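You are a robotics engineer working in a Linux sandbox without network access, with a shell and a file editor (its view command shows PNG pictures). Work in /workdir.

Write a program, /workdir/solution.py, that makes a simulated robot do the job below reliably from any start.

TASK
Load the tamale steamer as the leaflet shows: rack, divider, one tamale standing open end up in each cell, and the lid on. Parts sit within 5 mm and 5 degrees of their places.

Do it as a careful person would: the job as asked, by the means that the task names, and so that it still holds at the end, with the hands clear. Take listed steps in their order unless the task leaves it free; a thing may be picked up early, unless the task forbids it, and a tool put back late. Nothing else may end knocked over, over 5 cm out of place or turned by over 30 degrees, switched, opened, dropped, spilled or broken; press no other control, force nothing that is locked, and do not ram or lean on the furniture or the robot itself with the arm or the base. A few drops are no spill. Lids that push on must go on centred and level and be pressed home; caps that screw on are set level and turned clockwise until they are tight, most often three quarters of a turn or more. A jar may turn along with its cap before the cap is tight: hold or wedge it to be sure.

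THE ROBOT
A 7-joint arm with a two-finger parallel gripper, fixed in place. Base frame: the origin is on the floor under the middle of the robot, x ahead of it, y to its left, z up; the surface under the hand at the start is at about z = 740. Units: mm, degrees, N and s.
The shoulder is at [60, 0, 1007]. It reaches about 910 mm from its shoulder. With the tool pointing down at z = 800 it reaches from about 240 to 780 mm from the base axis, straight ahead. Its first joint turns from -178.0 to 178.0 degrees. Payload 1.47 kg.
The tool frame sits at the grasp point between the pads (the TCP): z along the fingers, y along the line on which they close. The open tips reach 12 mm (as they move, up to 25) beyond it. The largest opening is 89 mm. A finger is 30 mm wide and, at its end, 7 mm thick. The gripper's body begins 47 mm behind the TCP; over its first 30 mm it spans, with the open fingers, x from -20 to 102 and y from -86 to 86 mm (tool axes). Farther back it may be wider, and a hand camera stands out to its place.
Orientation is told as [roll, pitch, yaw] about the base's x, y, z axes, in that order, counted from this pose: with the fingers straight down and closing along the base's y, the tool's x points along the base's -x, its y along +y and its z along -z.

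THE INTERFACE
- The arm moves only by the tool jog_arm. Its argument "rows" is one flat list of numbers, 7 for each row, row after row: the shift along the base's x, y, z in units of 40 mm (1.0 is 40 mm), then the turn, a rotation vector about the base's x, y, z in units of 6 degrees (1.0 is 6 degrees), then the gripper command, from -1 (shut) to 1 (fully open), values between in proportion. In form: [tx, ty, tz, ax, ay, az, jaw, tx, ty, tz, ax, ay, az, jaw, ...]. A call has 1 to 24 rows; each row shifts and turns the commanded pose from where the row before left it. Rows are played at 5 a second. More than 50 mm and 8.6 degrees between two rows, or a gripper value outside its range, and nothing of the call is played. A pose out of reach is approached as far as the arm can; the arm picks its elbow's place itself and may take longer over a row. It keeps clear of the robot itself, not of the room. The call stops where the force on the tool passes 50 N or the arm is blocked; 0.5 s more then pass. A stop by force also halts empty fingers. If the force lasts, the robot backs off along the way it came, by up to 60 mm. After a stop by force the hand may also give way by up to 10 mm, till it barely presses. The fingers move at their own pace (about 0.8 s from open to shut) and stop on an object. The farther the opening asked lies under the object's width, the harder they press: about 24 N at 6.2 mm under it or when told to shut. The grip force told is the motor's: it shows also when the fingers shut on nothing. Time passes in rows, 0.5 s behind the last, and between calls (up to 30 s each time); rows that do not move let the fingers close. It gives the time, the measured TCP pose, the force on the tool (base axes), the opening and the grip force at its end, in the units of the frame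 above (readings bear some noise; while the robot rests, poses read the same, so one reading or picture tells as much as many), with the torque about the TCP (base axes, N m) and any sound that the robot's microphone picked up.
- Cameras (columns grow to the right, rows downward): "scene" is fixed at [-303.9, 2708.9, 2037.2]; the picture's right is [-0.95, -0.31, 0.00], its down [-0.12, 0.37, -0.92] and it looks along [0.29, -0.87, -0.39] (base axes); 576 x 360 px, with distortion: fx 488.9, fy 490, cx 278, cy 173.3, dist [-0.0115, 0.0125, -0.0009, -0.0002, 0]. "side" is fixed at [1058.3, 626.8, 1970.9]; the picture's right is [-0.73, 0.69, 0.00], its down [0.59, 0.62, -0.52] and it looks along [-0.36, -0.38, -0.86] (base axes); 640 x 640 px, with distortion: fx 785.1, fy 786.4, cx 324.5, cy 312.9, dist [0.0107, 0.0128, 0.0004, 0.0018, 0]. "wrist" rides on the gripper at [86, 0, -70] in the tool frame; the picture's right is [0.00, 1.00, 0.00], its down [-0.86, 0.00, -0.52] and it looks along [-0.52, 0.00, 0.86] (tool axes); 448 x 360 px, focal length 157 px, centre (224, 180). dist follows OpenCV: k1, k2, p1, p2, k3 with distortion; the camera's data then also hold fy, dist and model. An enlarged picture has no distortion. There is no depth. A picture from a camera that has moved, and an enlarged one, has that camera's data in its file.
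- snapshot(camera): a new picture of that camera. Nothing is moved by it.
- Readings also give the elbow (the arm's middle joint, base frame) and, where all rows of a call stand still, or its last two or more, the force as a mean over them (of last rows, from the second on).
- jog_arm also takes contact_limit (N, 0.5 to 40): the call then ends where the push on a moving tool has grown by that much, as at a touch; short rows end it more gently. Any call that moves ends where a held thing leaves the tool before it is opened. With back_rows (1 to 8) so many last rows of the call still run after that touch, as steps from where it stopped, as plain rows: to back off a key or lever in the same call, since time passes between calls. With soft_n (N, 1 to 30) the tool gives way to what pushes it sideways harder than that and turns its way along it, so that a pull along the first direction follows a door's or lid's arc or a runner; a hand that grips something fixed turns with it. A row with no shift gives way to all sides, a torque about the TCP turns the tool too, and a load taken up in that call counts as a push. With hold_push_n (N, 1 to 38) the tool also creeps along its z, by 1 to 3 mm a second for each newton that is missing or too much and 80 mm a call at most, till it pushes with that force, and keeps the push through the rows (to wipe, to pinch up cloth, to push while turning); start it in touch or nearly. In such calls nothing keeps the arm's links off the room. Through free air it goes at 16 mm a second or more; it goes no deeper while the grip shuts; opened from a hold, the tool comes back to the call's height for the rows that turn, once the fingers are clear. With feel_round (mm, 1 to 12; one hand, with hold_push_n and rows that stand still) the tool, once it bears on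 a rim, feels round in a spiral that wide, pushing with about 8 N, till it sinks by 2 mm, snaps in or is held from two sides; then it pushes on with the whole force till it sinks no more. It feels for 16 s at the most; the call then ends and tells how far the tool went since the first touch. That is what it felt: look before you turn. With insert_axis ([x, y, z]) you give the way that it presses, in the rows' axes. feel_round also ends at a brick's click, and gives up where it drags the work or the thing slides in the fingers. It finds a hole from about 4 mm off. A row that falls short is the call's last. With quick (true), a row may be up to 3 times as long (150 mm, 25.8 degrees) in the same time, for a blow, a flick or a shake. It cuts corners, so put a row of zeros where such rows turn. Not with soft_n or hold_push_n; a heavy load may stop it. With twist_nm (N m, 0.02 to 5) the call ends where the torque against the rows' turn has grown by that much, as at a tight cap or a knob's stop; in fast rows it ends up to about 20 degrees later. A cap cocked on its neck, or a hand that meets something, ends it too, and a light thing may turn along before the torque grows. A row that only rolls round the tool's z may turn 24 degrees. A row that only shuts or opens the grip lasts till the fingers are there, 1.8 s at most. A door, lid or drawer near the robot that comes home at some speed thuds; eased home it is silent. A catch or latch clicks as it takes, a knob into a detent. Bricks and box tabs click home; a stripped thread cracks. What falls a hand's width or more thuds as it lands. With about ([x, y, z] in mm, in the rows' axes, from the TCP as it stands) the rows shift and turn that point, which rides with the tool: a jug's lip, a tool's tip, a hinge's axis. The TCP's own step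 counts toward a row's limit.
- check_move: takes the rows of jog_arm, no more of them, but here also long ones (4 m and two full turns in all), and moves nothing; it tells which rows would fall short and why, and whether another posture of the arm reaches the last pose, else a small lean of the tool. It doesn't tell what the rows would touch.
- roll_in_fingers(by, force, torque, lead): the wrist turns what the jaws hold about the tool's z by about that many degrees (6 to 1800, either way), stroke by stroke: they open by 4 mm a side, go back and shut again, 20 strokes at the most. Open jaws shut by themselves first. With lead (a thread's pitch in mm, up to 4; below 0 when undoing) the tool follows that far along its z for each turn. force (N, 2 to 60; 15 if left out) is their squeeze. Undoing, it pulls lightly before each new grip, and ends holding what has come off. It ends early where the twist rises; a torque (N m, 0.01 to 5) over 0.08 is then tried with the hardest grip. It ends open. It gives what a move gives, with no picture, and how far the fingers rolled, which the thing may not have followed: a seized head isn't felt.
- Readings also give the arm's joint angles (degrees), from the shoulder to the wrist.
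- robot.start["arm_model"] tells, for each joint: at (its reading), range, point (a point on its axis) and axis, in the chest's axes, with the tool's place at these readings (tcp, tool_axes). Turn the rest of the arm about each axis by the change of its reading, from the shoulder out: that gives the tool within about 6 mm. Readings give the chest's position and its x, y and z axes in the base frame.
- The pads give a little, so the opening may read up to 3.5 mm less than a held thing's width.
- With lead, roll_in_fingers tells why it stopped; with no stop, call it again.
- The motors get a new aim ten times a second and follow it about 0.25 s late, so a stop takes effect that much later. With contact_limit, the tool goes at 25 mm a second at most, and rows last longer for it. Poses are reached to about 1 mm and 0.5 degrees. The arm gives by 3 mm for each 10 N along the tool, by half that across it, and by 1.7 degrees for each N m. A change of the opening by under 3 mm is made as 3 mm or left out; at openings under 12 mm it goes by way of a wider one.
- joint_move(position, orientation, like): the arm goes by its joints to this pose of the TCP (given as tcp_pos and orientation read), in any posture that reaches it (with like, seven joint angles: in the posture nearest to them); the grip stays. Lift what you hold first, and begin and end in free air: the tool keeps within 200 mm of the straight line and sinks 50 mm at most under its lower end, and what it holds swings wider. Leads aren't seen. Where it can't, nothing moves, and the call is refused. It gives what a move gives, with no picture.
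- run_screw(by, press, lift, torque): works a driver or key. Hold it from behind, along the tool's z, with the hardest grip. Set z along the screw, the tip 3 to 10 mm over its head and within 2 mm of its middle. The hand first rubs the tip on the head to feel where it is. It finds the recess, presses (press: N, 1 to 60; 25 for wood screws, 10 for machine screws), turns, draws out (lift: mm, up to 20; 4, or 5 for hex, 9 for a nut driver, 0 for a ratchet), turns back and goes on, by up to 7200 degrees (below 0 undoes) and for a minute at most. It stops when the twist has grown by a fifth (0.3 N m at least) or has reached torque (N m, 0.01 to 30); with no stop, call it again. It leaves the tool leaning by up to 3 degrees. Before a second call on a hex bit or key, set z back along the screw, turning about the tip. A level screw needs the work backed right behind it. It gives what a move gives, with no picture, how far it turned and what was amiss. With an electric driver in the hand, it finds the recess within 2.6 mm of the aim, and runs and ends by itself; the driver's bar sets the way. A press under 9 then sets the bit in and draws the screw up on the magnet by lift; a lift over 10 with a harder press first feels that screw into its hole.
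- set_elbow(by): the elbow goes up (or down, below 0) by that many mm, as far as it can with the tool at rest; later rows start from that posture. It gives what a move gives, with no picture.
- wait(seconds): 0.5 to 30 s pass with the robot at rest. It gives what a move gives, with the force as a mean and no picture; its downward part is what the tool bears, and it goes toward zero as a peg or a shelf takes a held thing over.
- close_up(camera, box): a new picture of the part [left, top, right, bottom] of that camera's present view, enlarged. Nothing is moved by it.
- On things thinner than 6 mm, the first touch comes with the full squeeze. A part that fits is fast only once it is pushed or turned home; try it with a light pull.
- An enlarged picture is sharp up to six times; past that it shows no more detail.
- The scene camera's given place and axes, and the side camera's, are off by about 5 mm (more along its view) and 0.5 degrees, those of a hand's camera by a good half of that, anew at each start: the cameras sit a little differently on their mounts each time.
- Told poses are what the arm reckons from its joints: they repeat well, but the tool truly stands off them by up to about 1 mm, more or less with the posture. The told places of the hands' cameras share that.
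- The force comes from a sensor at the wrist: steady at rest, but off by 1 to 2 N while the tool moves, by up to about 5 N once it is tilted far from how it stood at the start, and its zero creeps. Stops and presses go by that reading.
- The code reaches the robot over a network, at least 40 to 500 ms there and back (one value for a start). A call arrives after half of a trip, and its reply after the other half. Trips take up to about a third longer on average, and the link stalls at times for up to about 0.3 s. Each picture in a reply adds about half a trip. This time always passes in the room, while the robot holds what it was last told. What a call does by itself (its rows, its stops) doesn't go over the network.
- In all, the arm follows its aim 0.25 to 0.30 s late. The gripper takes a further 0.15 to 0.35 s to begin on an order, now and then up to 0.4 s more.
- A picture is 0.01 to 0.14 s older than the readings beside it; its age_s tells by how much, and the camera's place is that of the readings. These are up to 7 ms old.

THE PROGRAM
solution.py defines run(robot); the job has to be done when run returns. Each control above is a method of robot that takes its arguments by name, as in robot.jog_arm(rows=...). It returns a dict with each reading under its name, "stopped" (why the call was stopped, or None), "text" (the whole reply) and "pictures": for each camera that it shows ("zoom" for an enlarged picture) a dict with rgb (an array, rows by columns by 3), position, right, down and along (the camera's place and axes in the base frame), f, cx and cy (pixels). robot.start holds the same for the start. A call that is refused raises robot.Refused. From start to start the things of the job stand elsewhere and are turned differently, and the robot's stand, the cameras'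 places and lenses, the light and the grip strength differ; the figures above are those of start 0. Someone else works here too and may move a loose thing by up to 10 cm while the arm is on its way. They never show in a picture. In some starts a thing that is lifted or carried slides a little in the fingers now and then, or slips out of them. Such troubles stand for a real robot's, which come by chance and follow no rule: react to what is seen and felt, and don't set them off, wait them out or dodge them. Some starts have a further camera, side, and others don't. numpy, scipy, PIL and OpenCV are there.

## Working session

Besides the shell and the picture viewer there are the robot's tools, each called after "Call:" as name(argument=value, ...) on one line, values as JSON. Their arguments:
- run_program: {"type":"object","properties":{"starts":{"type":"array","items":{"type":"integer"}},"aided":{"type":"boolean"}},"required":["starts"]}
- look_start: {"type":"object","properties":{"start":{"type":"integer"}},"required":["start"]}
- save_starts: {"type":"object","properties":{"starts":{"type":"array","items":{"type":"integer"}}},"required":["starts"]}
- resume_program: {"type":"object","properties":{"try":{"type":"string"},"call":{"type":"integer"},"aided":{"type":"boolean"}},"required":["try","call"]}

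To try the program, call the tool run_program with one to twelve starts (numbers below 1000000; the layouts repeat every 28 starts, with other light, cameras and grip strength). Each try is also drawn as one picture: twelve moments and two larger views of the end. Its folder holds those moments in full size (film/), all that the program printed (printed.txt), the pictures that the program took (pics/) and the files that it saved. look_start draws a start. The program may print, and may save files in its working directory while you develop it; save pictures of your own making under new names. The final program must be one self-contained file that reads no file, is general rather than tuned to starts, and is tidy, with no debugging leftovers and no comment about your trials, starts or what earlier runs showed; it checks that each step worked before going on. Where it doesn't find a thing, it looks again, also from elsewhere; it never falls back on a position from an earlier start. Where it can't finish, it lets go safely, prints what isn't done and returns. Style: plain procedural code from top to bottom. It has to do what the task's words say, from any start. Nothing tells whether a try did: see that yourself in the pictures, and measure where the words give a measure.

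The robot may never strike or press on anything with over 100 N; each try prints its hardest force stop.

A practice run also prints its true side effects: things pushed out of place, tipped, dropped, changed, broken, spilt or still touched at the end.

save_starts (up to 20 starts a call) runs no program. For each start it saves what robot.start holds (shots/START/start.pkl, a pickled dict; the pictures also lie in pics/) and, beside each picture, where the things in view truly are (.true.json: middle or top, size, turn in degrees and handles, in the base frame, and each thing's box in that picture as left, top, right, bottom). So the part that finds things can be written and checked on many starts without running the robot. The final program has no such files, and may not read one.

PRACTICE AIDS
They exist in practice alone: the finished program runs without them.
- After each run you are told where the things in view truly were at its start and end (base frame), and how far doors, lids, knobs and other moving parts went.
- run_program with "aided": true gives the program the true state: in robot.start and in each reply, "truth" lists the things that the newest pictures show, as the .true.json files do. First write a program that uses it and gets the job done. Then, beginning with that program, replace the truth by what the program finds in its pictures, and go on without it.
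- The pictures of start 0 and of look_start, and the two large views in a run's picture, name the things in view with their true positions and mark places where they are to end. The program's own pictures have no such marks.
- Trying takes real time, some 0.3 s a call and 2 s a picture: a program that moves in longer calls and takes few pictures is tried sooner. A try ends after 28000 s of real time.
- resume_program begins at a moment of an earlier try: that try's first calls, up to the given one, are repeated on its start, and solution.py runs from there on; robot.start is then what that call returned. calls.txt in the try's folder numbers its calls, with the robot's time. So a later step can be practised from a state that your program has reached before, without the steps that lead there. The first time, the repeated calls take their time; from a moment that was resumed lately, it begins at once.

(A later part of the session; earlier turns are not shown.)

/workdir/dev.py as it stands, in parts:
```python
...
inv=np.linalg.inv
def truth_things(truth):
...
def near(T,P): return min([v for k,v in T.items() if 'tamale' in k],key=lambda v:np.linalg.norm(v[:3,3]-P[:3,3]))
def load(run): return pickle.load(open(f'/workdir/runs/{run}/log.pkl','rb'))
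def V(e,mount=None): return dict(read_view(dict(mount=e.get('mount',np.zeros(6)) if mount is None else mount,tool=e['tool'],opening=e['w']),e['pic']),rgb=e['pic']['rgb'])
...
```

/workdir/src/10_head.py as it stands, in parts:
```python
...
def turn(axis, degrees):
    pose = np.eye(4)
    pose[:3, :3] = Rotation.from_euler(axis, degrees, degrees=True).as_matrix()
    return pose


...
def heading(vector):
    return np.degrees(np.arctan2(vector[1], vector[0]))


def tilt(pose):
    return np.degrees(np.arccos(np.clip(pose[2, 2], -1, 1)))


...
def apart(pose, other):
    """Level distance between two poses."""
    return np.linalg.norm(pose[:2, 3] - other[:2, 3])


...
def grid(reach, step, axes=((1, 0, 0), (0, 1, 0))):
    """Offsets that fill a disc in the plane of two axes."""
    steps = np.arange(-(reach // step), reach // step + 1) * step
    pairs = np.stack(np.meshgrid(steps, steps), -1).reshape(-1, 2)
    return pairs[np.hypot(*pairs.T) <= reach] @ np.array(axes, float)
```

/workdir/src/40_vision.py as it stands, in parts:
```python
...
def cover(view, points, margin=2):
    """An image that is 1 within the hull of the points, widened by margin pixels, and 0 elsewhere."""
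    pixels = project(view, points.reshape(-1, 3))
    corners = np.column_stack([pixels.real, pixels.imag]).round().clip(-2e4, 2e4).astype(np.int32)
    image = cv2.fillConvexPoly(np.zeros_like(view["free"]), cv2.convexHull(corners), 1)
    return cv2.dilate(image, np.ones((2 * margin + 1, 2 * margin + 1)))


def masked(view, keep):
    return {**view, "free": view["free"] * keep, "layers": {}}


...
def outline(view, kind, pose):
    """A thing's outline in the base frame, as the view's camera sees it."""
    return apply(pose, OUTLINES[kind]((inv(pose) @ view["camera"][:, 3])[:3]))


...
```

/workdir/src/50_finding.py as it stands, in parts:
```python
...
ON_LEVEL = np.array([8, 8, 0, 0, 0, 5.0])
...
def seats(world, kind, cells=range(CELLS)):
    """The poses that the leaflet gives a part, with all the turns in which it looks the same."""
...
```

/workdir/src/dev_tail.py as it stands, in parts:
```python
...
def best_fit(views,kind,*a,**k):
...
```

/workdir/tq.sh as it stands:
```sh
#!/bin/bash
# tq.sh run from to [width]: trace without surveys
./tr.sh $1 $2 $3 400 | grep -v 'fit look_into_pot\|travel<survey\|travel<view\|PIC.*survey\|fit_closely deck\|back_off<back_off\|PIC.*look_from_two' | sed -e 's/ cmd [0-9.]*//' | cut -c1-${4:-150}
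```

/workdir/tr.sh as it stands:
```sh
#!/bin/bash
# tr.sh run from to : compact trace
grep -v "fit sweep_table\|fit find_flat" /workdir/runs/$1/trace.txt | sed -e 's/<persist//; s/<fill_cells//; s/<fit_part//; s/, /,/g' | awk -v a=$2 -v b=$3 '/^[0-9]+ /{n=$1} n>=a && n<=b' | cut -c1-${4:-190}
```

Call:
run_program(starts=[29,30,31,32,36,37,38,39], aided=true)

```text
start 29: the program ran to its end; ended at 694 s after 373 calls; force stops 0; side effects: none; picture: runs/020_start29/film.png
truly, at the start (base frame, mm): steamer pot middle [580.0, 2.0, 819.0], turned -3.0 degrees; steamer rack middle [527.0, -213.0, 814.0], turned -91.0 degrees; steamer divider middle [758.0, -236.0, 796.0], turned -84.0 degrees; husk tamale middle [520.0, 416.0, 768.0], turned -94.0 degrees; husk tamale middle [514.0, 338.0, 768.0], turned -94.0 degrees; husk tamale middle [508.0, 261.0, 768.0], turned -94.0 degrees; husk tamale middle [502.0, 183.0, 768.0], turned -94.0 degrees; husk tamale middle [664.0, 366.0, 768.0], turned -94.0 degrees; husk tamale middle [659.0, 289.0, 768.0], turned -94.0 degrees; husk tamale middle [653.0, 211.0, 768.0], turned -94.0 degrees; steamer lid middle [509.0, -453.0, 766.0], turned -11.0 degrees; tamale board middle [586.0, 294.0, 746.0], turned -94.0 degrees
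truly, at the end (base frame, mm): steamer pot middle [581.0, 2.0, 819.0], turned -3.0 degrees; steamer lid middle [581.0, 2.0, 916.0], turned 35.0 degrees
The steamer is loaded.

start 30: the program ran to its end; ended at 902 s after 482 calls; force stops 0; side effects: none; picture: runs/020_start30/film.png
truly, at the start (base frame, mm): steamer pot middle [425.0, 7.0, 819.0], turned -1.0 degrees; steamer rack middle [365.0, -202.0, 814.0], turned -180.0 degrees; steamer divider middle [725.0, -187.0, 796.0], turned 77.0 degrees; husk tamale middle [357.0, 447.0, 768.0], turned -83.0 degrees; husk tamale middle [367.0, 370.0, 768.0], turned -83.0 degrees; husk tamale middle [377.0, 292.0, 768.0], turned -83.0 degrees; husk tamale middle [386.0, 215.0, 768.0], turned -83.0 degrees; husk tamale middle [509.0, 427.0, 768.0], turned -83.0 degrees; husk tamale middle [519.0, 349.0, 768.0], turned -83.0 degrees; husk tamale middle [528.0, 272.0, 768.0], turned -83.0 degrees; steamer lid middle [414.0, -483.0, 766.0], turned -42.0 degrees; tamale board middle [446.0, 340.0, 746.0], turned -83.0 degrees
truly, at the end (base frame, mm): steamer pot middle [425.0, 7.0, 819.0], turned -1.0 degrees; steamer lid middle [425.0, 6.0, 916.0], turned 14.0 degrees
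Mishap: the rack slipped out of the fingers.
Mishap: the rack slipped out of the fingers.
Mishap: the arm was stopped on its way.
Mishap: the tamale is not where it should be.
The steamer is loaded.

start 31: the program ran to its end; ended at 912 s after 427 calls; force stops 0; side effects: none; picture: runs/020_start31/film.png
truly, at the start (base frame, mm): steamer pot middle [612.0, 110.0, 819.0], turned -4.0 degrees; steamer rack middle [496.0, -119.0, 814.0], turned -169.0 degrees; steamer divider middle [754.0, -118.0, 796.0], turned 91.0 degrees; husk tamale middle [490.0, 543.0, 768.0], turned -89.0 degrees; husk tamale middle [492.0, 465.0, 768.0], turned -89.0 degrees; husk tamale middle [493.0, 387.0, 768.0], turned -89.0 degrees; husk tamale middle [495.0, 309.0, 768.0], turned -89.0 degrees; husk tamale middle [639.0, 506.0, 768.0], turned -89.0 degrees; husk tamale middle [641.0, 428.0, 768.0], turned -89.0 degrees; husk tamale middle [642.0, 350.0, 768.0], turned -89.0 degrees; steamer lid middle [581.0, -371.0, 766.0], turned -17.0 degrees
truly, at the end (base frame, mm): steamer pot middle [612.0, 110.0, 819.0], turned -4.0 degrees; steamer rack middle [612.0, 111.0, 818.0], turned 176.0 degrees; steamer divider middle [613.0, 107.0, 826.0], turned 99.0 degrees; husk tamale middle [557.0, 144.0, 827.0], turned 151.0 degrees; husk tamale middle [603.0, 176.0, 827.0], turned 98.0 degrees; husk tamale middle [656.0, 154.0, 827.0], turned 47.0 degrees; husk tamale middle [675.0, 106.0, 827.0], turned -4.0 degrees; husk tamale middle [644.0, 58.0, 827.0], turned -56.0 degrees; husk tamale middle [592.0, 49.0, 827.0], turned -107.0 degrees; husk tamale middle [552.0, 88.0, 827.0], turned -159.0 degrees; steamer lid middle [612.0, 111.0, 916.0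], turned 28.0 degrees
Mishap: the tamale is not where it should be.
The steamer is loaded.

start 32: the program ran to its end; ended at 1149 s after 627 calls; force stops 0; side effects: none; picture: runs/020_start32/film.png
truly, at the start (base frame, mm): steamer pot middle [486.0, 129.0, 819.0], turned 5.0 degrees; steamer rack middle [437.0, -164.0, 814.0], turned 6.0 degrees; steamer divider middle [730.0, -115.0, 796.0], turned 157.0 degrees; husk tamale middle [439.0, 560.0, 768.0], turned -98.0 degrees; husk tamale middle [428.0, 483.0, 768.0], turned -98.0 degrees; husk tamale middle [418.0, 405.0, 768.0], turned -98.0 degrees; husk tamale middle [408.0, 328.0, 768.0], turned -98.0 degrees; husk tamale middle [580.0, 502.0, 768.0], turned -98.0 degrees; husk tamale middle [570.0, 424.0, 768.0], turned -98.0 degrees; husk tamale middle [560.0, 347.0, 768.0], turned -98.0 degrees; tamale board middle [498.0, 434.0, 746.0], turned -98.0 degrees
truly, at the end (base frame, mm): steamer pot middle [485.0, 129.0, 819.0], turned 5.0 degrees; steamer lid middle [485.0, 129.0, 916.0], turned 174.0 degrees
Mishap: the tamale slipped out of the fingers.
Mishap: the tamale slipped out of the fingers.
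Mishap: it found no way there; nothing moved.
Mishap: the tamale has moved.
Mishap: the tamale has moved.
Mishap: the tamale has moved.
Mishap: the tamale doesn't go down into its place.
Mishap: the tamale slipped out of the fingers.
The steamer is loaded.

start 36: the program ran to its end; ended at 784 s after 383 calls; force stops 0; side effects: none; picture: runs/020_start36/film.png
truly, at the start (base frame, mm): steamer pot middle [585.0, 50.0, 819.0], turned 0.0 degrees; steamer rack middle [531.0, -184.0, 814.0], turned -90.0 degrees; steamer divider middle [772.0, -170.0, 796.0], turned -94.0 degrees; husk tamale middle [474.0, 463.0, 768.0], turned -77.0 degrees; husk tamale middle [492.0, 388.0, 768.0], turned -77.0 degrees; husk tamale middle [510.0, 312.0, 768.0], turned -77.0 degrees; husk tamale middle [528.0, 236.0, 768.0], turned -77.0 degrees; husk tamale middle [627.0, 460.0, 768.0], turned -77.0 degrees; husk tamale middle [645.0, 384.0, 768.0], turned -77.0 degrees; husk tamale middle [663.0, 308.0, 768.0], turned -77.0 degrees; steamer lid middle [540.0, -410.0, 766.0], turned 93.0 degrees
truly, at the end (base frame, mm): steamer pot middle [585.0, 50.0, 819.0], turned 0.0 degrees; steamer lid middle [586.0, 49.0, 916.0], turned 133.0 degrees
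The steamer is loaded.

start 37: the program ran to its end; ended at 652 s after 357 calls; force stops 0; side effects: none; picture: runs/020_start37/film.png
truly, at the start (base frame, mm): steamer pot middle [584.0, -2.0, 819.0], turned 4.0 degrees; steamer rack middle [465.0, -261.0, 814.0], turned -84.0 degrees; steamer divider middle [752.0, -286.0, 796.0], turned 62.0 degrees; husk tamale middle [411.0, 415.0, 768.0], turned -89.0 degrees; husk tamale middle [413.0, 337.0, 768.0], turned -89.0 degrees; husk tamale middle [414.0, 259.0, 768.0], turned -89.0 degrees; husk tamale middle [415.0, 181.0, 768.0], turned -89.0 degrees; husk tamale middle [560.0, 378.0, 768.0], turned -89.0 degrees; husk tamale middle [561.0, 300.0, 768.0], turned -89.0 degrees; husk tamale middle [562.0, 222.0, 768.0], turned -89.0 degrees; steamer lid middle [509.0, -493.0, 766.0], turned 87.0 degrees
truly, at the end (base frame, mm): steamer pot middle [584.0, -2.0, 819.0], turned 4.0 degrees; steamer lid middle [584.0, -2.0, 916.0], turned 142.0 degrees
The steamer is loaded.

start 38: the program ran to its end; ended at 1239 s after 632 calls; force stops 0; side effects: none; picture: runs/020_start38/film.png
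truly, at the start (base frame, mm): steamer pot middle [456.0, 0.0, 819.0], turned 1.0 degrees; steamer rack middle [395.0, -234.0, 814.0], turned -92.0 degrees; steamer divider middle [620.0, -227.0, 796.0], turned -65.0 degrees; husk tamale middle [410.0, 412.0, 768.0], turned -90.0 degrees; husk tamale middle [410.0, 334.0, 768.0], turned -90.0 degrees; husk tamale middle [410.0, 256.0, 768.0], turned -90.0 degrees; husk tamale middle [411.0, 178.0, 768.0], turned -90.0 degrees; husk tamale middle [558.0, 373.0, 768.0], turned -90.0 degrees; husk tamale middle [558.0, 295.0, 768.0], turned -90.0 degrees; husk tamale middle [558.0, 217.0, 768.0], turned -90.0 degrees; steamer lid middle [506.0, -511.0, 766.0], turned -65.0 degrees; tamale board middle [485.0, 295.0, 746.0], turned -90.0 degrees
truly, at the end (base frame, mm): steamer pot middle [450.0, -2.0, 819.0], turned 3.0 degrees; steamer lid middle [452.0, -2.0, 916.0], turned -12.0 degrees
Mishap: the rack slipped out of the fingers.
Mishap: the arm was stopped on its way.
Mishap: the tamale is not where it should be.
Mishap: the tamale slipped out of the fingers.
Mishap: the tamale slipped out of the fingers.
Mishap: the tamale slipped out of the fingers.
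Mishap: the pot is not where it was.
The steamer is loaded.

start 39: the program ran to its end; ended at 645 s after 375 calls; force stops 0; side effects: none; picture: runs/020_start39/film.png
truly, at the start (base frame, mm): steamer pot middle [547.0, 11.0, 819.0], turned -3.0 degrees; steamer rack middle [448.0, -216.0, 814.0], turned -79.0 degrees; steamer divider middle [712.0, -218.0, 796.0], turned -99.0 degrees; husk tamale middle [461.0, 186.0, 768.0], turned -84.0 degrees; steamer lid middle [513.0, -472.0, 766.0], turned -114.0 degrees
truly, at the end (base frame, mm): steamer pot middle [547.0, 11.0, 819.0], turned -3.0 degrees; steamer lid middle [548.0, 12.0, 916.0], turned -77.0 degrees
Mishap: the fingers touched something on their way to the tamale.
The steamer is loaded.
```

```bash
cd /workdir; cat > te.sh <<'E'
#!/bin/bash
for d in runs/$1_*; do echo -n "$d: "; grep TRUE $d/trace.txt | tail -9 | sed -e 's/TRUE //; s/tamale [0-9] //; s/, 0.0\]/]/; s/, /,/g' | tr '\n' ' '; echo; done
E
cat > tm.sh <<'E'
#!/bin/bash
# tm.sh run pattern before after
./tq.sh $1 0 9999 260 | grep -B${3:-5} -A${4:-2} "MISHAP.*$2" | sed -e 's/ q \[[-0-9,]*\]//; s/ [0-9.]*s$//' | cut -c1-${5:-170}
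E
chmod +x te.sh tm.sh; ./te.sh 020; ./tm.sh 020_start30 "arm was" 8 1 230; ./tm.sh 020_start38 "arm was" 8 1 230; for s in 30 31 38; do ./tm.sh 020_start$s "not where it should" 4 3; done
```

```text
runs/020_start29: rack [1.0] divider [0.7,0.4] [1.3,-0.3] [1.3,0.1] [0.5,0.6] [0.7,1.0] [1.5,0.4] [0.8,0.9] [0.7,1.3] 
runs/020_start30: rack [1.0,2.0] divider [1.0,0.3] [0.3,-0.3] [2.5,-0.9] [1.3,1.6] [1.3,-1.0] [2.5,-0.6] [1.9,-0.1] [2.0,-0.7] 
runs/020_start31: rack [1.0] divider [1.3,0.1] [2.4,0.7] [2.9,-0.9] [3.2,-0.4] [1.0,0.0] [4.4,-0.6] [1.5,-0.1] [1.8,-0.7] 
runs/020_start32: rack [1.0] divider [1.1,0.3] [0.6,-1.6] [1.3,-0.9] [0.7,-1.4] [1.0,-1.0] [1.3,0.9] [2.0,-0.7] [0.4,-0.3] 
runs/020_start36: rack [1.0,1.0] divider [0.8,0.4] [0.4,0.7] [1.4,1.1] [1.5,0.6] [3.6,0.0] [1.0,0.4] [1.8,-0.1] [1.3,0.3] 
runs/020_start37: rack [2.2,1.0] divider [2.8,1.1] [0.8,2.7] [0.5,2.1] [1.5,-1.4] [1.9,1.0] [1.9,0.4] [0.8,0.9] [1.8,1.3] 
runs/020_start38: rack [2.0] divider [3.0,0.4] [0.7,0.7] [0.7,0.1] [1.8,0.6] [1.3,1.0] [1.9,0.4] [0.9,0.9] [2.1,2.3] 
runs/020_start39: rack [1.0,1.0] divider [1.6,0.6] [2.5,-0.3] [2.0,-1.9] [1.5,-0.4] [2.0,0.0] [1.5,-0.6] [2.6,-1.1] [0.7,0.3] 
229 426.7 jog<travel<pick_up [352.8,444.6,934.3] [-0.1,0.1,-148.8] F [0.1,-0.3,0.3] w 77.6 0.2 
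230 428.4 set_opening<pick_up<move [352.8,444.6,934.3] [-0.1,0.1,-148.8] F [0.1,-0.2,0.2] w 62.4 0.1 
231 432.3 jog<take_hold<pick_up [352.5,444.7,853.9] [-0.1,0.1,-148.8] F [0.4,-0.4,0.2] w 62.4 0.1 
232 PIC 63 inspect<take_hold<pick_up
    fit inspect tamale q 0.44 [352.3,444.8,809.0] err [-0.7,-2.2,0.0] yaw 1.6 tilt 0.0/0
233 434.8 set_opening<pinch_gently<take_hold [352.5,444.7,854.2] [-0.1,0.1,-148.8] F [0.2,-0.3,0.3] w 30.4 6.2 
234 436.4 jog<pick_up<move [352.5,444.1,903.8] [-0.1,0.1,-148.8] F [0.2,-0.1,-0.9] w 30.4 6.5 
235 438.3 travel<come_alongside<put_down [526.9,114.0,1017.0] [-0.4,-0.4,153.2] F [0.8,-0.7,-1.1] w 30.0 5.3 the held thing left the tool; the commanded pose is now the 
MISHAP the arm was stopped on its way
237 441.1 travel<put_down<back_off [352.0,445.3,903.5] [-0.1,0.0,-148.6] F [0.6,-0.1,-0.9] w 30.0 4.9 
99 191.0 jog<travel<pick_up [448.9,176.1,934.1] [-0.1,0.0,79.3] F [0.1,-0.5,-0.2] w 76.9 0.0 
100 192.7 set_opening<pick_up<move [449.3,176.9,934.3] [-0.1,0.0,79.3] F [0.1,-0.7,0.1] w 62.7 0.1 
101 196.7 jog<take_hold<pick_up [448.8,176.7,853.7] [-0.1,0.0,79.3] F [0.3,0.0,-0.2] w 62.7 0.1 
102 PIC 32 inspect<take_hold<pick_up
    fit inspect tamale q 0.40 [448.8,176.4,809.0] err [1.8,-0.6,0.0] yaw -0.3 tilt 0.0/0
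103 199.2 set_opening<pinch_gently<take_hold [448.9,176.8,854.2] [-0.2,0.0,79.3] F [0.3,-0.1,0.1] w 30.7 4.3 
104 200.8 jog<pick_up<move [448.8,176.7,904.5] [-0.2,0.0,79.3] F [0.5,-0.1,-0.9] w 30.7 4.2 
105 203.6 travel<come_alongside<put_down [543.4,120.3,997.2] [0.1,0.2,161.9] F [-0.4,-0.7,-0.9] w 30.0 2.6 the held thing left the tool; the commanded pose is now the 
MISHAP the arm was stopped on its way
107 207.4 travel<put_down<back_off [448.2,176.9,903.8] [-0.1,0.1,79.4] F [0.4,-0.3,-0.9] w 30.0 3.3 
304 PIC 83 inspect<take_hold<pick_up
    fit inspect tamale q 0.07 [528.9,281.4,768.4] err [9.9,-67.6,0.4] yaw 172.6 tilt 89.9/90
305 571.2 set_opening<pick_up<move [537.5,271.9,782.6] [-0.1,-20.1,-172.9] F [0.4,0.0,0.1] w 69.2 0.0 
306 573.2 jog<pick_up<move [565.7,274.9,856.8] [-0.1,-20.1,-172.9] F [0.5,-0.6,-0.1] w 69.2 0.1 
MISHAP the tamale is not where it should be
    plan tamale 31 ([463.0,220.0,809.0],'tilt',0,'lean',70)
320 598.3 travel<move [502.2,243.6,857.5] [0.3,-20.1,178.7] F [0.7,0.0,0.2] w 88.8 0.1 
321 PIC 89 inspect<move
110 PIC 32 inspect<take_hold<pick_up
    fit inspect tamale q 0.09 [505.1,383.8,768.2] err [37.1,59.8,0.2] yaw -159.2 tilt 90.0/90
111 230.8 set_opening<pick_up<move [503.5,385.8,781.9] [0.1,-20.1,-178.9] F [-0.3,0.2,-0.4] w 69.1 0.0 
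112 233.0 jog<pick_up<move [531.2,386.1,857.8] [0.0,-20.0,-179.0] F [0.1,0.6,-0.1] w 69.1 0.1 
MISHAP the tamale is not where it should be
    plan tamale 13 ([448.0,345.0,809.0],'tilt',0,'lean',70)
126 262.5 travel<move [585.7,56.7,1053.3] [0.1,-0.3,-93.9] F [-0.3,0.6,0.1] w 88.7 0.1 
127 265.9 travel<move [492.6,311.7,903.5] [-0.4,-20.1,166.7] F [-0.3,0.5,-0.4] w 88.7 0.0 
152 306.2 travel<move [437.3,169.6,942.1] [-0.6,-20.0,-178.9] F [0.3,-0.1,-0.5] w 62.4 0.1 
153 307.4 travel<move [462.7,176.4,866.6] [-0.1,-20.1,-180.0] F [0.1,-0.4,0.1] w 62.4 0.0 
154 PIC 43 inspect<move
    fit inspect tamale q 0.09 [424.4,185.3,777.7] err [9.4,35.3,9.7] yaw -180.0 tilt 89.7/90
MISHAP the tamale is not where it should be
    plan tamale 28 ([398.0,176.0,770.0],'tilt',90,'lean',90)
168 337.8 travel<move [360.0,140.2,910.0] [0.0,0.0,-179.8] F [0.1,-0.6,-0.3] w 88.4 0.0 
169 339.0 travel<move [380.1,149.7,862.9] [0.1,-0.2,-179.7] F [0.0,-0.4,-0.2] w 88.4 0.1 
```

```bash
cd /workdir && grep -n "fit look_into_pot" runs/020_start31/trace.txt | tail -8 | cut -c1-130; ./tq.sh 020_start31 120 999 200 | grep -A12 "PIC.*inspect_grip" | grep "fit inspect_grip tamale q [0-9.]* \[[0-9.]*,[0-9.]*,9\|fit inspect tamale.*827\|lower.*85[0-9]\.[0-9]\]\|lower.*8[67][0-9]\.[0-9]\].*stopped\|let_go<put" | sed -e 's/ q \[[-0-9,]*\].*//' | grep -v "858\|857\|856\|855\|854" | cut -c1-130 | head -60
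```

```text
601:    fit look_into_pot pot q 0.66 [611.9, 109.4, 740.0] err [-0.1, -0.6, 0.0] yaw 0.2 tilt 0.0/0 0.1s
602:    fit look_into_pot tamale q 0.58 [674.9, 106.3, 827.0] err [-0.1, 0.3, -0.0] yaw 1.5 tilt 0.0/0 0.1s
603:    fit look_into_pot tamale q 0.60 [655.1, 154.2, 827.0] err [-0.9, 0.2, -0.0] yaw 1.4 tilt 0.0/0 0.1s
604:    fit look_into_pot tamale q 0.62 [602.3, 174.7, 827.0] err [-0.7, -1.3, -0.0] yaw 2.9 tilt 0.0/0 0.1s
605:    fit look_into_pot tamale q 0.61 [555.9, 143.0, 827.0] err [-1.1, -1.0, -0.0] yaw -0.2 tilt 0.0/0 0.1s
606:    fit look_into_pot tamale q 0.62 [551.8, 85.9, 827.0] err [-0.2, -2.1, -0.0] yaw 1.1 tilt 0.0/0 0.1s
607:    fit look_into_pot tamale q 0.61 [592.5, 47.4, 827.0] err [0.5, -1.6, -0.0] yaw 2.1 tilt 0.0/0 0.1s
608:    fit look_into_pot tamale q 0.60 [645.5, 57.6, 827.0] err [1.5, -0.4, -0.0] yaw -0.9 tilt 0.0/0 0.1s
142 295.1 set_opening<let_go<put_down [440.2,316.2,818.1] [-0.5,70.7,130.7] F [-0.7,0.1,0.3] w 76.9 0.0
143 297.6 jog<let_go<put_down [440.2,316.3,908.5] [-0.5,70.7,130.8] F [-0.5,0.2,0.4] w 76.9 0.1
    fit inspect_grip tamale q 0.50 [653.8,156.4,974.3] err [-0.2,0.4,0.3] yaw 0.4 tilt 0.2/1 0.0s
    fit inspect_grip tamale q 0.56 [654.2,157.4,973.2] err [0.2,1.4,-0.8] yaw 0.4 tilt 0.7/1 0.2s
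161 337.9 jog<lower<put_down [655.9,154.7,871.9] [0.3,-0.6,47.5] F [-0.1,0.2,0.6] w 30.8 4.6
162 339.9 set_opening<let_go<put_down [655.1,154.3,871.9] [0.3,-0.6,47.5] F [-0.2,0.4,0.1] w 43.2 0.0
163 342.4 jog<let_go<put_down [654.7,153.9,961.8] [0.2,-0.6,47.5] F [-0.3,0.5,-0.5] w 43.2 0.0
    fit inspect tamale q 0.55 [654.6,153.2,827.0] err [-1.4,-0.8,-0.0] yaw 1.2 tilt 0.0/0 0.1s
179 376.0 set_opening<let_go<put_down [472.5,429.3,817.0] [0.2,76.0,171.4] F [-1.2,-0.2,0.4] w 77.2 0.1
180 378.3 jog<let_go<put_down [472.1,429.0,906.8] [0.5,75.9,171.6] F [-1.0,-0.1,0.7] w 77.2 0.0
    fit inspect_grip tamale q 0.45 [601.3,172.6,974.4] err [-0.7,-0.4,0.4] yaw 1.0 tilt 1.0/1 0.0s
    fit inspect_grip tamale q 0.55 [601.3,171.3,975.0] err [-0.7,-1.7,1.0] yaw 1.0 tilt 0.3/1 0.1s
199 418.7 jog<lower<put_down [602.1,176.2,871.9] [0.0,0.1,98.9] F [-0.3,0.4,0.2] w 30.4 5.9
200 420.6 set_opening<let_go<put_down [602.1,176.3,871.9] [0.0,0.1,98.9] F [-0.4,0.5,0.3] w 43.2 0.1
201 423.0 jog<let_go<put_down [601.6,175.8,962.7] [-0.1,0.1,98.9] F [-0.5,0.8,-0.3] w 43.2 0.0
    fit inspect tamale q 0.55 [602.1,174.4,827.0] err [-0.9,-1.6,-0.0] yaw 0.9 tilt 0.0/0 0.1s
217 458.6 set_opening<let_go<put_down [483.2,306.8,782.8] [-0.1,0.4,1.2] F [-0.5,0.3,0.7] w 76.9 0.1
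218 461.0 jog<let_go<put_down [482.7,306.6,873.2] [-0.1,0.3,1.2] F [-0.6,0.4,0.2] w 76.9 0.0
234 495.5 set_opening<let_go<put_down [476.0,314.6,819.0] [0.0,71.4,151.1] F [-1.3,0.1,0.6] w 76.9 0.1
235 497.7 jog<let_go<put_down [475.2,315.2,909.2] [0.1,71.4,151.3] F [-0.8,-0.1,0.9] w 76.9 0.0
    fit inspect_grip tamale q 0.51 [556.2,139.7,974.5] err [-0.8,-1.3,0.5] yaw -0.8 tilt 0.5/1 0.0s
    fit inspect_grip tamale q 0.59 [556.0,139.2,974.6] err [-1.0,-1.8,0.6] yaw -0.8 tilt 0.7/1 0.2s
253 535.1 jog<lower<put_down [556.9,143.3,872.4] [0.2,-0.7,150.2] F [-0.5,0.3,0.2] w 30.4 4.5
254 537.3 set_opening<let_go<put_down [556.9,143.3,872.4] [0.2,-0.7,150.2] F [-0.6,0.3,0.3] w 43.2 0.0
255 539.6 jog<let_go<put_down [556.3,142.9,962.7] [0.2,-0.6,150.2] F [-0.5,0.1,0.2] w 43.2 0.0
    fit inspect tamale q 0.56 [556.1,142.1,827.0] err [-0.9,-1.9,-0.0] yaw -0.4 tilt 0.0/0 0.1s
272 574.8 set_opening<let_go<put_down [473.2,394.8,814.0] [-0.5,85.0,150.7] F [-1.3,-0.1,1.3] w 77.2 0.2
273 577.1 jog<let_go<put_down [472.4,395.0,904.4] [0.0,85.0,151.2] F [-1.0,-0.2,0.9] w 77.2 0.0
    fit inspect_grip tamale q 0.53 [552.8,85.1,974.7] err [0.8,-1.9,0.7] yaw 0.6 tilt 0.2/1 0.0s
    fit inspect_grip tamale q 0.59 [552.9,84.9,974.6] err [0.9,-2.1,0.6] yaw 0.6 tilt 0.4/1 0.2s
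291 613.9 jog<lower<put_down [551.4,86.3,872.3] [0.1,-0.2,-158.3] F [-0.6,0.3,0.8] w 30.4 5.3
292 616.0 set_opening<let_go<put_down [551.4,86.3,872.3] [0.1,-0.2,-158.3] F [-0.5,0.3,0.5] w 48.1 0.2
293 618.2 jog<let_go<put_down [551.5,86.1,962.7] [0.1,-0.1,-158.3] F [-0.7,0.2,0.1] w 48.1 0.0
    fit inspect tamale q 0.58 [552.4,86.1,827.0] err [0.4,-1.9,-0.0] yaw 0.9 tilt 0.0/0 0.1s
310 658.2 set_opening<let_go<put_down [478.1,306.3,782.9] [-0.3,10.8,-154.0] F [-0.8,0.1,0.7] w 76.9 0.0
311 660.6 jog<let_go<put_down [477.3,305.1,872.7] [-0.2,10.8,-154.0] F [-0.9,-0.1,0.5] w 76.9 0.0
325 690.7 set_opening<let_go<put_down [476.6,315.0,819.0] [0.0,71.2,151.1] F [-1.0,-0.1,0.9] w 76.9 0.1
326 692.9 jog<let_go<put_down [476.3,314.5,909.0] [0.1,71.2,151.2] F [-1.1,-0.5,0.5] w 76.9 0.0
    fit inspect_grip tamale q 0.45 [593.3,49.5,974.6] err [0.3,-1.5,-0.4] yaw 0.2 tilt 0.5/1 0.0s
    fit inspect_grip tamale q 0.55 [593.8,50.0,975.9] err [0.8,-1.0,0.9] yaw 0.2 tilt 0.6/1 0.2s
344 730.8 jog<lower<put_down [592.0,48.2,871.6] [0.4,-0.3,-106.8] F [-0.5,0.4,0.7] w 30.8 4.8
345 732.9 set_opening<let_go<put_down [592.0,48.2,871.5] [0.4,-0.3,-106.8] F [-0.4,0.3,0.2] w 43.2 0.1
346 735.1 jog<let_go<put_down [591.3,47.6,961.5] [0.5,-0.3,-106.8] F [-0.6,0.3,-0.1] w 43.2 0.2
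    fit inspect tamale q 0.58 [592.5,47.7,827.0] err [0.5,-1.3,-0.0] yaw 1.3 tilt 0.0/0 0.1s
363 775.4 set_opening<let_go<put_down [477.7,306.1,782.8] [-0.2,-19.5,1.3] F [-0.8,-0.1,0.5] w 77.2 0.0
364 777.8 jog<let_go<put_down [477.0,305.8,873.0] [-0.2,-19.5,1.3] F [-0.8,0.2,0.2] w 77.2 0.1
380 812.8 set_opening<let_go<put_down [475.3,314.9,819.0] [0.1,71.3,151.1] F [-1.0,-0.5,0.7] w 76.3 0.0
381 815.2 jog<let_go<put_down [475.4,314.8,910.0] [0.1,71.3,151.1] F [-0.8,-0.4,0.6] w 76.9 0.1
    fit inspect_grip tamale q 0.49 [648.1,57.3,974.3] err [1.1,0.3,-0.7] yaw 1.8 tilt 0.4/1 0.0s
    fit inspect_grip tamale q 0.54 [648.7,56.6,974.8] err [1.7,-0.4,-0.2] yaw 1.8 tilt 0.6/1 0.2s
399 852.9 jog<lower<put_down [647.4,57.6,872.3] [0.0,1.0,-55.6] F [-0.7,0.3,1.0] w 30.4 5.6
    fit inspect tamale q 0.59 [644.8,57.4,827.0] err [0.8,-0.6,-0.0] yaw -0.0 tilt 0.0/0 0.1s
424 907.1 set_opening<let_go<put_down [613.4,110.6,947.1] [0.0,-0.4,-168.9] F [-0.3,0.2,0.8] w 63.5 0.1
425 909.2 jog<let_go<put_down [612.8,110.2,1037.1] [0.0,-0.4,-168.9] F [-0.2,0.7,0.3] w 63.5 0.1
```

```bash
cd /workdir && export OMP_NUM_THREADS=1 && cat > /tmp/t.py <<'E'
exec(open('/workdir/dev.py').read())
R=[]
for run in sorted(glob.glob('/workdir/runs/019_*')+glob.glob('/workdir/runs/020_*')):
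    run=run.split('/')[-1]; L=load(run); rows=[]
    for i,e in enumerate(L):
        if e['tag'].startswith('inspect_pot') and 'tamale' in e['held'] and i+1<len(L) and L[i+1]['tag'].startswith('inspect<move'):
            T=truth_things(e['truth']); T2=truth_things(L[i+1]['truth'])
            if 'pot' not in T: continue
            v=V(e); pot=e['things']['pot']; held=e['tool']@e['grip']
            v=masked(v, 1 - cover(v, outline(v, 'tamale', held), 3))
            b=best_fit([v],'pot',[pot],grid(3,1),ON_LEVEL,blur=1.)[0]
            goal=min(seats(e,'tamale'),key=lambda s:apart(s,held)); fin=near(T2,goal); tseat=min(seats({'things':T},'tamale'),key=lambda s:apart(s,goal))
            own=min(seats({'things':{'pot':b@turn('z',heading(pot[:,0])-heading(b[:,0]))}},'tamale'),key=lambda s:apart(s,goal))
            A=e['tool'][:2,:2].T
            err=(fin-tseat)[:2,3]; meas=L[i+1]['fits'][-1][2]
            rows.append(np.r_[A@err,A@(own-goal)[:2,3],A@(near(T,held)-held)[:2,3],A@(goal-tseat)[:2,3],A@(meas-goal)[:2,3],(inv(e['tool'])@held)[:2,2]*57])
    rows=np.array(rows); R.append(rows); print(run,rows.mean(0).round(1),rows.std(0)[:2].round(1))
R=np.vstack(R); print('final(2) own-goal(2) inhand(2) goal-true(2) measured(2) tilt(2)\n',R.mean(0),'\n',R.std(0))
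rms=lambda x:np.sqrt((x**2).sum(1).mean())
for k in (0,.3,.5,.7,1): print(k,rms(R[:,:2]+k*R[:,2:4]),np.linalg.norm(R[:,:2]+k*R[:,2:4],axis=1).max())
print('meas resid',rms(R[:,:2]-R[:,8:10]),rms(R[:,:2]-R[:,8:10]+R[:,2:4]),rms(R[:,:2]-R[:,8:10]+R[:,2:4]/2))
print(np.corrcoef(R.T)[:2].round(2))
E
python3 /tmp/t.py
```

```text
019_start28 [ 0.5 -1.7  0.3  0.8  0.1 -0.7  0.5 -1.1 -0.4 -0.1 -0.5  0.1] [1.1 1.4]
019_start34 [-0.3 -0.8  0.9  0.3  0.1 -0.3  0.2 -0.3 -0.1 -0.2 -0.6  0.1] [0.9 1.6]
019_start35 [-0.  -0.   0.5 -0.4  1.2 -0.  -0.8  0.3 -0.5  0.1 -0.4  0. ] [0.7 0.9]
019_start40 [ 0.7 -0.   0.7 -0.   0.2  0.5  0.6 -0.5  0.4  0.3 -0.5 -0. ] [1.2 1. ]
020_start29 [-0.1 -0.3  0.3  0.3  0.7 -0.6 -0.7 -0.  -0.1  0.  -0.3  0.1] [0.4 0.9]
020_start30 [ 0.4  0.1  0.5 -0.1  0.9 -0.7 -0.2  0.9  0.2 -0.  -0.4  0.1] [1.4 2.1]
020_start31 [ 0.1 -1.8  0.9  0.   0.1 -1.3 -0.1  0.1  0.2 -0.9 -0.   0.2] [1.7 0.8]
020_start32 [ 0.  -0.3  0.7  0.3  0.7 -0.1 -0.4 -0.1 -0.1  0.  -0.8  0. ] [0.5 1. ]
020_start36 [-0.1  0.6  0.8 -0.6 -0.1 -0.5  0.3  1.  -0.3  0.4 -0.4  0. ] [1.1 1.3]
020_start37 [ 0.4 -0.1  1.  -0.5  0.4 -0.3 -0.1  0.8 -0.5 -0.2 -0.2  0.1] [1. 1.]
020_start38 [ 0.   0.5  0.6 -0.3  0.1 -0.2  0.1  1.2 -0.3 -0.  -0.7  0.1] [1.1 0.6]
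020_start39 [ 0.6 -0.9  0.6  0.3  0.1 -0.7 -0.  -0.  -0.1 -0.2 -0.6  0.1] [0.6 1.5]
final(2) own-goal(2) inhand(2) goal-true(2) measured(2) tilt(2)
 [ 0.19 -0.39  0.65  0.02  0.38 -0.42 -0.05  0.19 -0.12 -0.07 -0.45  0.08] 
 [1.08 1.46 0.65 0.61 0.94 0.92 0.9  1.17 0.9  0.85 0.51 0.12]
0 1.8729441823607957 4.371859225603978
0.3 1.8154990820838488 4.487780480881326
0.5 1.8103914824236693 4.565408211732437
0.7 1.8322626196374243 4.643297226593586
1 1.9133199904674596 4.760592590558371
meas resid 1.3167414754892683 1.5122470516340663 1.3051859257501157
[[ 1.    0.22 -0.51 -0.12  0.39  0.26  0.4  -0.03  0.8   0.12  0.16 -0.31]
 [ 0.22  1.   -0.37 -0.32  0.24  0.49  0.09  0.52  0.14  0.7   0.01 -0.56]]
```

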